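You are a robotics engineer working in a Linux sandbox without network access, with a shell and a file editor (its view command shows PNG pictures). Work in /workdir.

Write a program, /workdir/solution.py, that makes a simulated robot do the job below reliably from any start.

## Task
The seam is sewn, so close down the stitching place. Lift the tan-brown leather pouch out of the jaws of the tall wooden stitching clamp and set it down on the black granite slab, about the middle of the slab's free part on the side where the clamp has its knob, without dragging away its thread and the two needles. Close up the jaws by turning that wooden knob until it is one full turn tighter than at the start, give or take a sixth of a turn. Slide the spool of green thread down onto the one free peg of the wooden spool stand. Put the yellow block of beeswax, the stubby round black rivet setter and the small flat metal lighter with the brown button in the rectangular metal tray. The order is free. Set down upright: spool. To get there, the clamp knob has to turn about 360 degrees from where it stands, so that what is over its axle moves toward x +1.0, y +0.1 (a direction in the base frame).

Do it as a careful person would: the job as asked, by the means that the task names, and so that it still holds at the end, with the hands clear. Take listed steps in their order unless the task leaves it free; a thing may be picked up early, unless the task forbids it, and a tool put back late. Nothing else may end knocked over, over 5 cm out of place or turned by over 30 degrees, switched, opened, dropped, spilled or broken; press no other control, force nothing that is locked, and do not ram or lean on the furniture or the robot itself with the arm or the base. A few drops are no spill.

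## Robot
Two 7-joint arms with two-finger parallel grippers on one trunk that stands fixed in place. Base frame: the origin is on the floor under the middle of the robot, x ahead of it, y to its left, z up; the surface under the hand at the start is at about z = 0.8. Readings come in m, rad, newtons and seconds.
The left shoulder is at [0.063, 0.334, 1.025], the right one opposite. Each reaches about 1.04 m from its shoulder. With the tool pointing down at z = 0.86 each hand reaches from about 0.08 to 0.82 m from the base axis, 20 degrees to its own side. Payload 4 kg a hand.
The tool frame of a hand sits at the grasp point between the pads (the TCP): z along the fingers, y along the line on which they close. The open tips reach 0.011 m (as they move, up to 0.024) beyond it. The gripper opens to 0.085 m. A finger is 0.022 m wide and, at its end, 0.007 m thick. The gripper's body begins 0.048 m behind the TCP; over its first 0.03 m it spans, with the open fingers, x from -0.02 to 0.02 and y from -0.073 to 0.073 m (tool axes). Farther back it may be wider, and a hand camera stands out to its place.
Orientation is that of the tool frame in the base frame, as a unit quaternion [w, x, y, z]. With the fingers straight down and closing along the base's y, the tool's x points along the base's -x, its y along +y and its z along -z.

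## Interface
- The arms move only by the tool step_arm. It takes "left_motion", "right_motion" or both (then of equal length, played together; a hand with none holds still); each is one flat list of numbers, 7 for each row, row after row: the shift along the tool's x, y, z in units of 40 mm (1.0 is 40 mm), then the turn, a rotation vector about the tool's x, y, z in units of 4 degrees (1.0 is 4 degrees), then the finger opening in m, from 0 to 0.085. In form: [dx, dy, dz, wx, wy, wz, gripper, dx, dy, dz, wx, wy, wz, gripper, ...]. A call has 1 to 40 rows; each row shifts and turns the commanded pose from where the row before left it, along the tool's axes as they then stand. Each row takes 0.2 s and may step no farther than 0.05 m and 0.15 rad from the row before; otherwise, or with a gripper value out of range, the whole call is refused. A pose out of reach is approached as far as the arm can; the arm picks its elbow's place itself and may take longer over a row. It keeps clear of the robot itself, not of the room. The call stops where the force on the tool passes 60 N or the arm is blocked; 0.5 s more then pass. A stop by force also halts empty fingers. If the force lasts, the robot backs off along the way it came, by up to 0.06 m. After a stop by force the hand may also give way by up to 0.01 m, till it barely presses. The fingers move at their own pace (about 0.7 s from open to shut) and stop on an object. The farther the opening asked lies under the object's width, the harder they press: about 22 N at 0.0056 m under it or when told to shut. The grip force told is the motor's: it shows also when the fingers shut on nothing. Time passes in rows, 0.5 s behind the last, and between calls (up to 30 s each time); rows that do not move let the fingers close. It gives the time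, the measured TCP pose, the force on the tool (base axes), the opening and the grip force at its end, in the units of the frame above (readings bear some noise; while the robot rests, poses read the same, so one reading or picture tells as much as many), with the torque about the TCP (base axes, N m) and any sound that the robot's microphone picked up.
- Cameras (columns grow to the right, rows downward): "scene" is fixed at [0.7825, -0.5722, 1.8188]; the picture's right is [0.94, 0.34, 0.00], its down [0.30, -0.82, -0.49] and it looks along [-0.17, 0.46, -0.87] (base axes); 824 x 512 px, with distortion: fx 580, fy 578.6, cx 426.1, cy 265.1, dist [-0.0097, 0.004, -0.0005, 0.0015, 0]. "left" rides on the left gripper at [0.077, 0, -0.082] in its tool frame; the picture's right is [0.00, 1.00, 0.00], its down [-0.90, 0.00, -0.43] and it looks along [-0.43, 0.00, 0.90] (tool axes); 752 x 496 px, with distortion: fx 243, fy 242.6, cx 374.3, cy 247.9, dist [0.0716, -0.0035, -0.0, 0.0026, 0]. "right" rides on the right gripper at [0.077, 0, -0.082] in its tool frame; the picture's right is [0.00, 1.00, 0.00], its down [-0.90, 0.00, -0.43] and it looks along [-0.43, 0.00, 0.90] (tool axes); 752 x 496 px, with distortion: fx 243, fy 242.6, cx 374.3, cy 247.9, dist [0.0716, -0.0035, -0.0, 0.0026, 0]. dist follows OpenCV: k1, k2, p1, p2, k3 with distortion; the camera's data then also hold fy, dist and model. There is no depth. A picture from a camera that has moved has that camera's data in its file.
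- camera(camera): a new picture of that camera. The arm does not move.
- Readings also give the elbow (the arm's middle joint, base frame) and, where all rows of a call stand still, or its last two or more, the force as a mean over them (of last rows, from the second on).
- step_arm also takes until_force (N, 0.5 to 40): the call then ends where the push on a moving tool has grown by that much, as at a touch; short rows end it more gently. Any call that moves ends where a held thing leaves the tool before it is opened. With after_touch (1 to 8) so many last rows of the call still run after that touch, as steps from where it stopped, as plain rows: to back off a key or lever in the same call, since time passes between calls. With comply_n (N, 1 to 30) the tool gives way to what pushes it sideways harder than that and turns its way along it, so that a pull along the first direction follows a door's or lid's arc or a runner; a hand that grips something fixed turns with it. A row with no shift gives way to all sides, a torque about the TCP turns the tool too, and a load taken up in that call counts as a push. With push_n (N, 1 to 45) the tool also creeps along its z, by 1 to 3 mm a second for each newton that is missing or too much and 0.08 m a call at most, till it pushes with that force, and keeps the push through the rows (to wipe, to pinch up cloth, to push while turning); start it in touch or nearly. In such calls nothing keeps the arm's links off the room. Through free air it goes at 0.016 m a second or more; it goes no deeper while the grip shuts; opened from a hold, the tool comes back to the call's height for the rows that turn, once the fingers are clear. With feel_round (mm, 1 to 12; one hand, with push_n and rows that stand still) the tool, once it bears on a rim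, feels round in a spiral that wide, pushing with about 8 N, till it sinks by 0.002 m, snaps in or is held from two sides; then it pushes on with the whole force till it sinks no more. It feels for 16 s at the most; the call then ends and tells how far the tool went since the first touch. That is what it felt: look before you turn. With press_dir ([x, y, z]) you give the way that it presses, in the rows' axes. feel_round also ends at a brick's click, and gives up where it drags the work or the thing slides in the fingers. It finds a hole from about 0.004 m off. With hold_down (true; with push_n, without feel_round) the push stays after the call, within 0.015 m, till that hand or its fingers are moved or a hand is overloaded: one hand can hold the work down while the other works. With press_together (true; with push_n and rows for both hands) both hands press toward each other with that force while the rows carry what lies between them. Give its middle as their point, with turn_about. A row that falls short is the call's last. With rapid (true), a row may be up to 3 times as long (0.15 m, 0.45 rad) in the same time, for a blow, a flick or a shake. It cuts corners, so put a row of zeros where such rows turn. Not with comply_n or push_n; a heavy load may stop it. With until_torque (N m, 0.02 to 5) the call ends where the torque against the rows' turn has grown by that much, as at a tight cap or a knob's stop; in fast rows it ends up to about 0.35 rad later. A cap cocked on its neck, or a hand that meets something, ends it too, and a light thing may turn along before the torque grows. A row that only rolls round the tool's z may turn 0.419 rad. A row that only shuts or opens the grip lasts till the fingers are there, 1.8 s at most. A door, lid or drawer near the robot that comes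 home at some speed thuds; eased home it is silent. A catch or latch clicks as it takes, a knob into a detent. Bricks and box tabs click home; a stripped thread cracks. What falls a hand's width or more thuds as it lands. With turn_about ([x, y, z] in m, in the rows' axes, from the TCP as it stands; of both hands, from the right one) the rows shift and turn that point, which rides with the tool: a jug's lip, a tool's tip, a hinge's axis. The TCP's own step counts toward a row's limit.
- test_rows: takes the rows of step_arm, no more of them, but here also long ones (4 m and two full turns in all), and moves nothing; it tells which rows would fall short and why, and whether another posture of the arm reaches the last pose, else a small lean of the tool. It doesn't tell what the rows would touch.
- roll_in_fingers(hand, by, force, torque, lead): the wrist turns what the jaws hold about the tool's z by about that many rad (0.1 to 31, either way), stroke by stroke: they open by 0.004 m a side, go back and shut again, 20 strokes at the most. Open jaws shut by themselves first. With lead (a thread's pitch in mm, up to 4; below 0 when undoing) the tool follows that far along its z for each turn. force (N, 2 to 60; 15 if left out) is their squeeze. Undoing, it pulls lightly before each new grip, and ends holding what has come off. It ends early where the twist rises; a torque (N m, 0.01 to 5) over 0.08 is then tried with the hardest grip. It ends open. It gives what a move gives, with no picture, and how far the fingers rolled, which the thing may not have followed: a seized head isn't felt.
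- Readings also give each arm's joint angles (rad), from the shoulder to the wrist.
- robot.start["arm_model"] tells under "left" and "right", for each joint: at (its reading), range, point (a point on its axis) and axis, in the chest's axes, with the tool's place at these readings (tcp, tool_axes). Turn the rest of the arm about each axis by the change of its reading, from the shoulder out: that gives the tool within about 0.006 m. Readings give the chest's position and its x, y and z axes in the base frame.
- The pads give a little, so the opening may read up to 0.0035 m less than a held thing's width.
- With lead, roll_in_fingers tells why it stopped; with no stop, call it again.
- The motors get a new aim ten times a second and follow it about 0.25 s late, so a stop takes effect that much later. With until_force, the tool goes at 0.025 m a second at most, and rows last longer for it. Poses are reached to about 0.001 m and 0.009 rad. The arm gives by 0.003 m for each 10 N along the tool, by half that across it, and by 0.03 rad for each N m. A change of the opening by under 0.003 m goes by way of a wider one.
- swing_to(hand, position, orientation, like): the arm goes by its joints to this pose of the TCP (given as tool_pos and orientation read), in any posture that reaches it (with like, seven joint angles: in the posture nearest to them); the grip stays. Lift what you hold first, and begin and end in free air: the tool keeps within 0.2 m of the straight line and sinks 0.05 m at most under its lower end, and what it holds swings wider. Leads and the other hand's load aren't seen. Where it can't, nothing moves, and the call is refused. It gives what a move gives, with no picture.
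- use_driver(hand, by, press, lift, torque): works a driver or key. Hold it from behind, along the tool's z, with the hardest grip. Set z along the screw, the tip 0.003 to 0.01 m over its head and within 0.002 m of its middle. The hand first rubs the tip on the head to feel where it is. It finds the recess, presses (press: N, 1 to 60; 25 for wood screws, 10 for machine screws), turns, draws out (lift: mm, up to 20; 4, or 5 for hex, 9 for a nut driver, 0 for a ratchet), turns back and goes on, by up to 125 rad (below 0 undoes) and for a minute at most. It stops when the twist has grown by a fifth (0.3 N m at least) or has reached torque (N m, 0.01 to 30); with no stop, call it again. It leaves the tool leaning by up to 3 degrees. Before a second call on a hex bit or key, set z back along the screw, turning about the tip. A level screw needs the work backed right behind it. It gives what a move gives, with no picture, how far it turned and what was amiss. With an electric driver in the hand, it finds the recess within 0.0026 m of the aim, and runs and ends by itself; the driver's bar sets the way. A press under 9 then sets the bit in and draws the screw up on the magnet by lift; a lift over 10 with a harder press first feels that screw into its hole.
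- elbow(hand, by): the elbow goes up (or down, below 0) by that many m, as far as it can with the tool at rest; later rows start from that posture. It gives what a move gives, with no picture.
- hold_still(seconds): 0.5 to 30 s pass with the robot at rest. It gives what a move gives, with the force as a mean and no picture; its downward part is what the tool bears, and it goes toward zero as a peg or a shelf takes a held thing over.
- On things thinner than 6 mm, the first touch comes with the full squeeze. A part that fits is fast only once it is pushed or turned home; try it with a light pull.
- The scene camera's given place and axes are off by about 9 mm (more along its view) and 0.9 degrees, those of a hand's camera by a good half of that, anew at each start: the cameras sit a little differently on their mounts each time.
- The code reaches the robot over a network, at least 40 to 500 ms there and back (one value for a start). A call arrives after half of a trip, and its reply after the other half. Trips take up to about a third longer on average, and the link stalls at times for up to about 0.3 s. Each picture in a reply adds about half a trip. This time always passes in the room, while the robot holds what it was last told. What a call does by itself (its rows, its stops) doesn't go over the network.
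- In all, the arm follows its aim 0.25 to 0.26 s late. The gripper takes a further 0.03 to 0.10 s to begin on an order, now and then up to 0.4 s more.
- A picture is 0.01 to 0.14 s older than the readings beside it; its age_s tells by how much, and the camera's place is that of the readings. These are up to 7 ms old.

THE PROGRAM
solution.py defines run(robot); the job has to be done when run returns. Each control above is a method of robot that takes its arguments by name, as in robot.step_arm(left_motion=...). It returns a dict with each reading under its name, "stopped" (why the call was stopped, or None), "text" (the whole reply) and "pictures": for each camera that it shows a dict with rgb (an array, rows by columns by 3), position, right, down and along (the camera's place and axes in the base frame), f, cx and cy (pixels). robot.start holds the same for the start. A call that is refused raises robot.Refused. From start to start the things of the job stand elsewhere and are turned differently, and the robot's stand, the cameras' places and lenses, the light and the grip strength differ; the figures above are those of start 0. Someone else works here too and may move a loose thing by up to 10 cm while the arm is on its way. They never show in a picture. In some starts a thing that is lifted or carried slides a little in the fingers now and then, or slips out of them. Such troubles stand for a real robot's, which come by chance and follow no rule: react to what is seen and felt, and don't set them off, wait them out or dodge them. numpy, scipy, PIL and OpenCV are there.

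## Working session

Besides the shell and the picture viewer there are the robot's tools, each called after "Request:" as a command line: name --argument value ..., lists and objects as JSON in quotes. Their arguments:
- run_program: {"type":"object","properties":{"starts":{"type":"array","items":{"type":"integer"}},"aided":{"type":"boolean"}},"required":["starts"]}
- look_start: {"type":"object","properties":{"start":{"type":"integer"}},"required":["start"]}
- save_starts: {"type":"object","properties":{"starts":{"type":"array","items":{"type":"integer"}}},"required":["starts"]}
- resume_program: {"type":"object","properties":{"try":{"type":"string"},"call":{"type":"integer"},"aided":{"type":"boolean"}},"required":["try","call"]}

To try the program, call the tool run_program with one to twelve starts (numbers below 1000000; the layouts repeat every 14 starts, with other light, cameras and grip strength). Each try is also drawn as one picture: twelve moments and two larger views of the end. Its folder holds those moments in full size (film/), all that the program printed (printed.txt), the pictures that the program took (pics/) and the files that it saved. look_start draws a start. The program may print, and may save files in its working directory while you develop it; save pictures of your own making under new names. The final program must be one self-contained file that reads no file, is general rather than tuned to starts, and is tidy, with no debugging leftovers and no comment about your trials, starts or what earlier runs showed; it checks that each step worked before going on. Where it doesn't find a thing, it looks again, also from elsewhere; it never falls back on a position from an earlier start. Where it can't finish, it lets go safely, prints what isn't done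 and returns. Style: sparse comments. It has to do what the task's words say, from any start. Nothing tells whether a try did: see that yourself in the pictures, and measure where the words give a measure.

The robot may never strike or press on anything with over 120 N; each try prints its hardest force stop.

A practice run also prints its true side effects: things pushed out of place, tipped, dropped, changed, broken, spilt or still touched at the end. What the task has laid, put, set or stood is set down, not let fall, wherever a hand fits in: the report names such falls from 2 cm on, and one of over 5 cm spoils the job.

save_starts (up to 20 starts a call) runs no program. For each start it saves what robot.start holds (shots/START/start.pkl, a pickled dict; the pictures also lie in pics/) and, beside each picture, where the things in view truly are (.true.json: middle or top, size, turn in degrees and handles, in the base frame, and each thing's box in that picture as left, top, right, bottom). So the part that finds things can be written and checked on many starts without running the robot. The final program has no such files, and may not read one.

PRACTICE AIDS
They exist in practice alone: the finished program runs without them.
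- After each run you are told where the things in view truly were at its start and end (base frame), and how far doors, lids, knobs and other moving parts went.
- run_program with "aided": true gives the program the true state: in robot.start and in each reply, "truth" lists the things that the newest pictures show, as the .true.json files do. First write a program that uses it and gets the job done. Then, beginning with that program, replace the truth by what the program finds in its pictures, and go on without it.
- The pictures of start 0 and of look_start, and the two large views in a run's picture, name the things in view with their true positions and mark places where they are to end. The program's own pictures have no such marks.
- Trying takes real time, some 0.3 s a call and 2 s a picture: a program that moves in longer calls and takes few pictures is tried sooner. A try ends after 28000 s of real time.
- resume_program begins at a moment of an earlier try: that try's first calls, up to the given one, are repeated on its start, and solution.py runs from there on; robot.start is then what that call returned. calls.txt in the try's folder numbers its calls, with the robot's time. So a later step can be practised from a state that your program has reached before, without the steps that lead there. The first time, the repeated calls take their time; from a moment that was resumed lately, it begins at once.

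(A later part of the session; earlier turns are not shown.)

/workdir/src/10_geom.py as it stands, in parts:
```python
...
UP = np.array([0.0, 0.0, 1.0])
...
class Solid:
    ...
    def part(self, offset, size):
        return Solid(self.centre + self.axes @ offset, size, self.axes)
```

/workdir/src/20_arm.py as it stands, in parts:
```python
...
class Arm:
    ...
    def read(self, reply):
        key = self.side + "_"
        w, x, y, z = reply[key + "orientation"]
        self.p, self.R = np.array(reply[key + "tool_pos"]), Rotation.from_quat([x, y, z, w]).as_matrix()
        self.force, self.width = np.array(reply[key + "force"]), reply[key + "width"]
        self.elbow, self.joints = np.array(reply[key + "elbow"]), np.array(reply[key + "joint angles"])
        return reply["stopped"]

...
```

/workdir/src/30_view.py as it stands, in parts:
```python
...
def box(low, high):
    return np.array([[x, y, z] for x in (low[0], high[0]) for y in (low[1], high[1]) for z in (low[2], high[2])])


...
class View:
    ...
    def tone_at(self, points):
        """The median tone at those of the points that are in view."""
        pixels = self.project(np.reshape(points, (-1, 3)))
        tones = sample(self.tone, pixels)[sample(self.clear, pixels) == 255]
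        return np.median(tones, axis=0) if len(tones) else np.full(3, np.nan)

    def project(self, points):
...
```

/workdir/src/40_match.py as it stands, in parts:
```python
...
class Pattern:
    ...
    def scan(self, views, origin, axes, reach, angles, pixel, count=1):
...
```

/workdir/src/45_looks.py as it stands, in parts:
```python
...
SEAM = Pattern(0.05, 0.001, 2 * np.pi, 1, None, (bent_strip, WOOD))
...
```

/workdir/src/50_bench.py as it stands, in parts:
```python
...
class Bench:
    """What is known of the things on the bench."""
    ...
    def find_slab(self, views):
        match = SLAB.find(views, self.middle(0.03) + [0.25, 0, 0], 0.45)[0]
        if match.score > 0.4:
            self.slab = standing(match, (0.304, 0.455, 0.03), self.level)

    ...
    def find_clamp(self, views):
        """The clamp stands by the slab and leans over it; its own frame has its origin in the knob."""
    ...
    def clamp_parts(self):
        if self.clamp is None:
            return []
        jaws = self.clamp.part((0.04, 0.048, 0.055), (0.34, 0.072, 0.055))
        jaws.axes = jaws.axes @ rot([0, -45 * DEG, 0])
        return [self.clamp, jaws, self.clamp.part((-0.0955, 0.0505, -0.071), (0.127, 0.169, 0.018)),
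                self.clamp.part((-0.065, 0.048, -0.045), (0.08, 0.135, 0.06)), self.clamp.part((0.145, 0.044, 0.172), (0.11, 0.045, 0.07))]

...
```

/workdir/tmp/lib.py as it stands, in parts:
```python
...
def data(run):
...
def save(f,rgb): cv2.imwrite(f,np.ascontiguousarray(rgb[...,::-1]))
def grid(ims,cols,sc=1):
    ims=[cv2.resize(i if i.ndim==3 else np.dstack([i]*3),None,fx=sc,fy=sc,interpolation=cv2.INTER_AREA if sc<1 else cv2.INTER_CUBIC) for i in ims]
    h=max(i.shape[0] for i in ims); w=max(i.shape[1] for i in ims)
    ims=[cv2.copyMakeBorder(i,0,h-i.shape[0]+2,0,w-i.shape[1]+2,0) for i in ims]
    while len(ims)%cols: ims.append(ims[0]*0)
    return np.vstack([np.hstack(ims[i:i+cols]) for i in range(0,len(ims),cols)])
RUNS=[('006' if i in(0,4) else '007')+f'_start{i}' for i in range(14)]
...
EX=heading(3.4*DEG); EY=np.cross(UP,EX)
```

View /workdir/tmp/a.png

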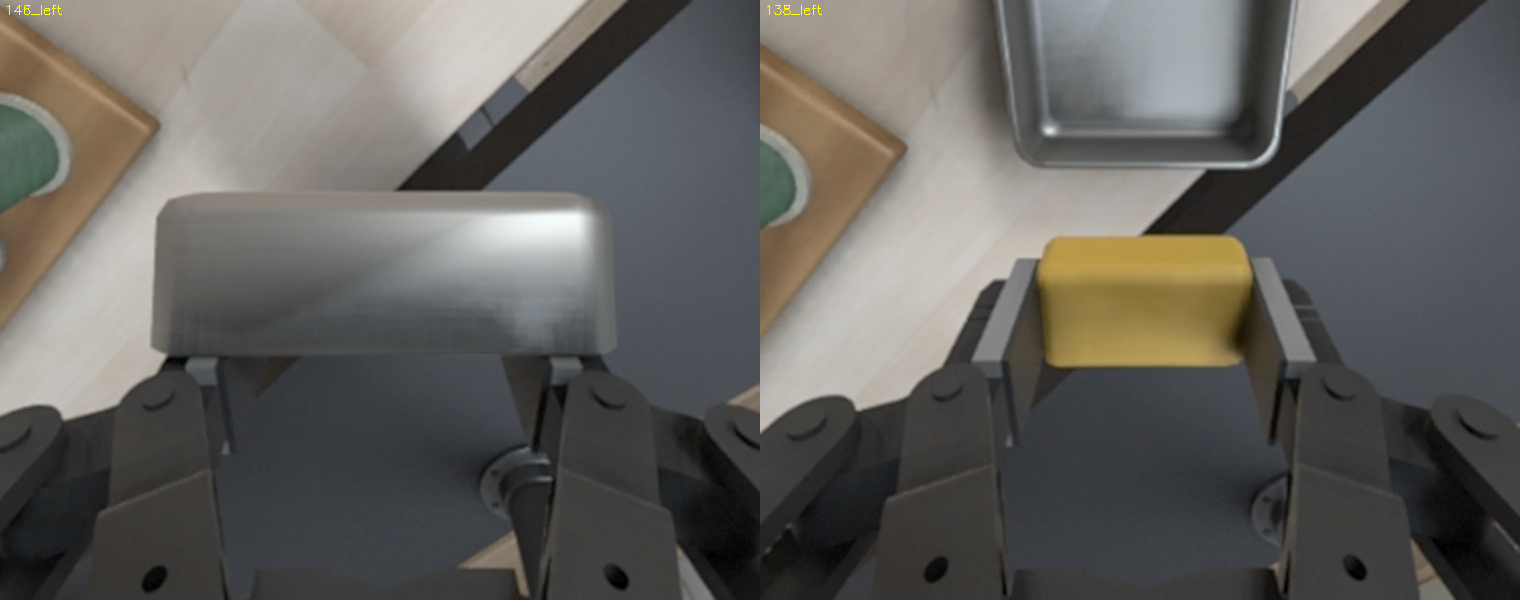

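```bash
cd /workdir && cat src/e4.py; cat > tmp/t1.py <<'E'
exec(open('tmp/lib.py').read())
d,V=data(RUNS[3]); print(list(V))
ims=[]
for r in (RUNS[3],RUNS[9]):
    d,V=data(r)
    for k in V:
        if 'pouch' in k:
            ims.append(V[k].rgb); P=d['T']['pouch'][0]; print(k,(V[k].p-P)@np.c_[EX,EY,UP])
save('tmp/a.png',grid(ims,len(ims)//2,0.7))
E
python tmp/t1.py
```

```text
SURVEY = [(0.32, 0.10, 1.22, 0, 28), (0.28, 0.02, 1.14, 50, 3), (0.42, -0.08, 1.13, -10, 52), (0.32, -0.22, 1.15, -75, 10), (0.38, -0.26, 1.24, -10, 30)]
def run(robot):
    T = {t['name']: t for t in robot.start['truth'] if 'centre' in t and not (t['name'] == 'thread spool' and t['centre'][2] > 0.83)}
    peg = np.array([t['top'] for t in robot.start['truth'] if 'sixth' in t['name']][0])
    L, Rr = Arm(robot, 'left'), Arm(robot, 'right')
    import pickle
    out = {'truth': T, 'peg': peg}
    def shot(a, name):
        r = robot.camera(camera=a.side); out[name] = (a.side, r['pictures'][a.side], a.width, a.p, a.R)
    L.home(); Rr.home()
    ex = heading(3.4 * DEG); ey = np.cross(UP, ex)
    K = np.array(T['clamp knob']['centre']); P = np.array(T['unstitched key pouch']['centre'])
    def go(a, p, R, z=1.0):
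        a.path([(at_height(a.aim[0], max(z, a.aim[0][2])), a.aim[1]), (at_height(p, max(z, p[2])), R), (np.array(p), R)], rest=3)
    for a in (L, Rr):
        for i, (x, y, z, yaw, tilt) in enumerate(SURVEY):
            a.move(at_height(a.shoulder + [x, y * a.sign, 0], z), downward(yaw * DEG * a.sign, tilt * DEG), rest=3); shot(a, f'{a.side}{i}')
        for n in (['beeswax block', 'thread spool'] if a is L else ['mini lighter', 'scrap tray']):
            c = np.array(T[n]['centre']); h = bearing(c - a.shoulder)
            yaw = T[n]['yaw'] * DEG + (np.pi / 2 if n != 'beeswax block' else 0); yaw = h + wrap(yaw - h, np.pi)
            R = downward(yaw, 10 * DEG)
            go(a, c + UP * (0.12 if n == 'scrap tray' else 0.085), R); shot(a, n.split()[1])
        if a is L:
            for i, yaw in enumerate((-60, 10)):
                R = downward(yaw * DEG, 10 * DEG); go(a, peg + UP * 0.11 + heading(yaw * DEG) * (0.0 if i else 0.01), R, 0.93); shot(a, f'peg{i}')
        if (a is L) == (P[1] > 0.1):
            d = heading(-6 * DEG) * np.cos(42 * DEG) - UP * np.sin(42 * DEG); G = P - 0.042 * ex + 0.014 * UP
            go(a, P - ex * 0.13 - ey * 0.07 + UP * 0.05, frame(ex + ey * 0.45 - UP * 0.45, UP), 1.13); shot(a, 'pouch0')
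            go(a, G - d * 0.055, frame(d, UP), 1.12); shot(a, 'pouch1')
            a.shift(-ex * 0.1)
        if a is Rr:
            S = np.array(T['rivet setter']['centre'])
            go(a, S + [0, -0.008, 0.08], downward(2 * DEG, 27 * DEG)); shot(a, 'setter')
            R = frame(ey - UP * 0.5 + ex * 0.3, UP); go(a, K - R[:, 2] * 0.13, R, 0.97); shot(a, 'knob0')
            R = frame(ey - UP * 0.3 + ex * 0.15, UP); a.move(K - R[:, 2] * 0.07 - UP * 0.005, R, rest=3); shot(a, 'knob1'); e = a.elbow; a.read(robot.elbow(hand='right', by=0.3)); print(e, a.elbow, a.joints)
            a.shift(-ey * 0.06)
        a.move(at_height(a.aim[0], 1.15)); a.home()
    pickle.dump(out, open('data.pkl', 'wb'))
['left0', 'left1', 'left2', 'left3', 'left4', 'block', 'spool', 'peg0', 'peg1', 'right0', 'right1', 'right2', 'right3', 'right4', 'lighter', 'tray', 'pouch0', 'pouch1', 'setter', 'knob0', 'knob1']
pouch0 [-0.1773 -0.0941  0.1547]
pouch1 [-0.0975  0.0093  0.1645]
pouch0 [-0.1775 -0.089   0.1502]
pouch1 [-0.096   0.012   0.1625]
```

View /workdir/tmp/a.png

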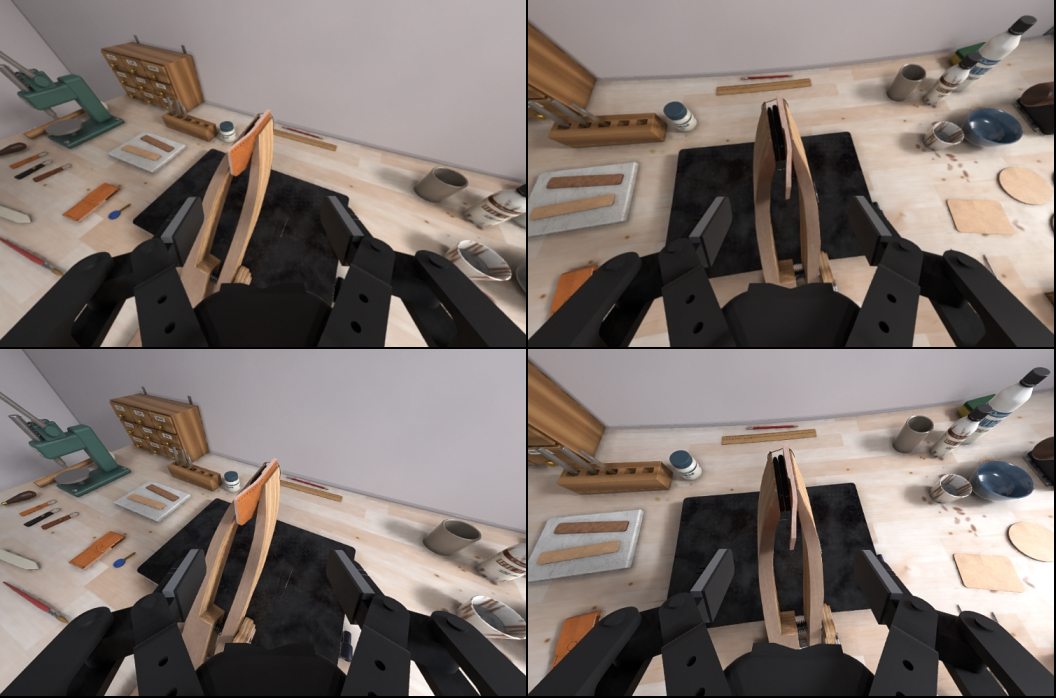

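```bash
cd /workdir && cat > tmp/t1.py <<'E'
exec(open('tmp/lib.py').read())
A=np.c_[EX,EY,UP]
for r in RUNS:
    d,V=data(r); P=d['T']['pouch'][0]
    b=Bench(); b.level=d['level']; b.find_slab(d['survey']); b.find_clamp(d['survey'])
    pouch=b.clamp.part((0.145,0.044,0.18),(0.108,0.012,0.052))
    bend = pouch.centre + pouch.axes @ [-0.015, -0.0045, 0.026]
    out=[]
    for vs in ([V['pouch0']],[V['pouch1']],[V['pouch0'],V['pouch1']]):
        m=SEAM.scan(vs,bend,np.eye(3),0.008,[pouch.yaw],0.0005)[0]
        out.append(f"{m.score:.2f} {((m.p-bend+pouch.centre-P)@A*1000)[:2].round(1)}")
    face=V['pouch0'].tone_at([pouch.centre + pouch.axes @ [x, -0.003, z] for x in (-0.04, -0.03) for z in (0, 0.01)])
    print(r,((pouch.centre-P)@A*1000).round(1),out,face.round(2))
E
python tmp/t1.py
```

```text
006_start0 [-1.5 11.   0.1] ['0.81 [-5.4  4.7]', '0.83 [-9.9  3.5]', '0.82 [-9.9  3.5]'] [-0.39  1.19  1.47]
007_start1 [-2.6 10.7  1.2] ['0.80 [-0.2  3.7]', '0.77 [3.  5.3]', '0.76 [3.  5.3]'] [-0.4   1.16  1.45]
007_start2 [-1.7  8.3  0.5] ['0.86 [-5.8  4.4]', '0.91 [-0.7  0.2]', '0.90 [-0.7  0.2]'] [-0.42  1.18  1.48]
007_start3 [-2.   9.2 -0.1] ['0.84 [-4.8  4.3]', '0.84 [-10.4   2.7]', '0.83 [-10.4   2.7]'] [-0.38  1.16  1.52]
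006_start4 [-3.7 10.6  0.3] ['0.81 [-8.9  3.8]', '0.79 [-12.1   3.1]', '0.79 [-12.1   3.1]'] [-0.24  1.11  1.45]
007_start5 [-1.3 10.4  0.1] ['0.81 [-3.9  3.9]', '0.81 [-9.8  2.9]', '0.80 [-9.8  2.9]'] [-0.42  1.17  1.47]
007_start6 [-3.6 10.4 -0.1] ['0.86 [-1.6  2.3]', '0.88 [-11.3   3.6]', '0.86 [-11.3   3.6]'] [-0.29  1.13  1.46]
007_start7 [-3.   8.2  0.3] ['0.91 [-2.   0.1]', '0.92 [-0.9  0.1]', '0.92 [-0.9  0.1]'] [-0.48  1.16  1.4 ]
007_start8 [-2.  11.6  0.6] ['0.84 [-6.4  5.1]', '0.72 [2.8 6.3]', '0.71 [2.8 6.2]'] [-0.24  1.06  1.38]
007_start9 [-3.1  8.9  1.1] ['0.84 [-8.5  4. ]', '0.92 [-1.5  0.8]', '0.91 [-1.5  0.8]'] [-0.32  1.11  1.46]
007_start10 [-3.5  7.3 -0.4] ['0.93 [ 0.3 -0.5]', '0.95 [ 0.2 -0.4]', '0.94 [ 0.2 -0.4]'] [-0.54  1.22  1.5 ]
007_start11 [-1.  11.1 -0. ] ['0.00 [-9.5  3.6]', '0.00 [-9.5  3.6]', '0.00 [-9.5  3.6]'] [nan nan nan]
007_start12 [-1.6 10.4  0.2] ['0.86 [-4.7  4.8]', '0.81 [-9.7  2.9]', '0.80 [-9.7  2.9]'] [-0.24  1.12  1.48]
007_start13 [-3.3  7.2  0.1] ['0.90 [-1.6 -0.2]', '0.94 [-1.2  0.3]', '0.93 [-1.2  0.3]'] [-0.53  1.18  1.52]
```

```bash
cd /workdir && cat > tmp/t1.py <<'E'
exec(open('tmp/lib.py').read())
A=np.c_[EX,EY,UP]
ims=[]
for r in RUNS:
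    d,V=data(r); P=d['T']['pouch'][0]
    b=Bench(); b.level=d['level']; b.find_slab(d['survey']); b.find_clamp(d['survey'])
    pouch=b.clamp.part((0.1473,0.0345,0.18),(0.108,0.012,0.052))
    bend = pouch.centre + pouch.axes @ [-0.015, -0.0045, 0.026]
    out=[]
    for vs in ([V['pouch0']],[V['pouch1']],[V['pouch0'],V['pouch1']]):
        m=SEAM.scan(vs,bend,np.eye(3),0.008,[pouch.yaw],0.0005)[0]
        out.append(f"{m.score:.2f} {((m.p-bend+pouch.centre-P)@A*1000)[:2].round(1)}")
    face=V['pouch0'].tone_at([pouch.centre + pouch.axes @ [x, -0.003, z] for x in (-0.04, -0.03) for z in (0, 0.01)])
    print(r,((pouch.centre-P)@A*1000).round(1),out,face.round(2))
    if r in RUNS[3:4]:
        for k in ('pouch0','pouch1','knob0','left0'):
            v=V[k]; im=v.rgb.copy()
            for s in b.clamp_parts():
                c=s.centre+box(-s.half,s.half)@s.axes.T
                for i in range(8):
                    for j in (1,2,4):
                        if not i&j:
                            q=v.project(np.linspace(c[i],c[i|j],8)); cv2.polylines(im,[q.astype(np.int32)],False,(0,255,255),1)
            ims.append(im)
save('tmp/a.png',grid(ims,2,1))
E
python tmp/t1.py
```

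```text
006_start0 [0.9 1.5 0.1] ['0.94 [ 3.3 -0.2]', '0.91 [ 5.1 -0.1]', '0.91 [ 5.  -0.1]'] [-0.43  1.19  1.53]
007_start1 [-0.3  1.2  1.2] ['0.93 [-0.7 -0.9]', '0.93 [-0.7 -0.1]', '0.93 [-0.7 -0.2]'] [-0.42  1.2   1.52]
007_start2 [ 0.6 -1.2  0.5] ['0.94 [-1.3 -0.7]', '0.92 [-0.4 -0. ]', '0.92 [-0.5 -0.1]'] [-0.47  1.19  1.5 ]
007_start3 [ 0.3 -0.3 -0.1] ['0.93 [-1.5 -0.7]', '0.93 [-0.8  0.3]', '0.93 [-0.8  0.2]'] [-0.41  1.17  1.55]
006_start4 [-1.4  1.1  0.3] ['0.94 [-3.  -0.8]', '0.93 [-3.2  0. ]', '0.93 [-3.2 -0. ]'] [-0.27  1.14  1.51]
007_start5 [1.  0.9 0.1] ['0.93 [ 0.  -1.1]', '0.91 [ 4.1 -0.7]', '0.91 [ 4.1 -0.7]'] [-0.44  1.18  1.51]
007_start6 [-1.3  0.9 -0.1] ['0.92 [-0.4  1.3]', '0.95 [-0.6  0.9]', '0.95 [-0.6  1. ]'] [-0.34  1.15  1.52]
007_start7 [-0.7 -1.3  0.3] ['0.93 [-1.7 -0.4]', '0.93 [-0.6 -0.2]', '0.93 [-0.6 -0.2]'] [-0.51  1.16  1.4 ]
007_start8 [0.3 2.1 0.6] ['0.93 [ 2.  -0.1]', '0.93 [-0.4  0.2]', '0.93 [-0.4  0.2]'] [-0.27  1.13  1.51]
007_start9 [-0.8 -0.6  1.1] ['0.93 [-3.2 -1. ]', '0.93 [-1.6  1.1]', '0.91 [-1.6  1.1]'] [-0.36  1.12  1.49]
007_start10 [-1.2 -2.2 -0.4] ['0.93 [ 0.2 -0.5]', '0.94 [ 0.1 -0.4]', '0.94 [ 0.1 -0.4]'] [-0.57  1.22  1.51]
007_start11 [ 1.3  1.6 -0. ] ['0.00 [-7.2 -5.9]', '0.00 [-7.2 -5.9]', '0.00 [-7.2 -5.9]'] [nan nan nan]
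007_start12 [0.7 0.9 0.2] ['0.94 [ 0.  -0.2]', '0.93 [-0.1 -0. ]', '0.93 [-0.1 -0.1]'] [-0.28  1.14  1.55]
007_start13 [-1.1 -2.3  0.1] ['0.91 [-1.6 -0.2]', '0.95 [-1.3  0.3]', '0.94 [-1.4  0.3]'] [-0.58  1.17  1.55]
```

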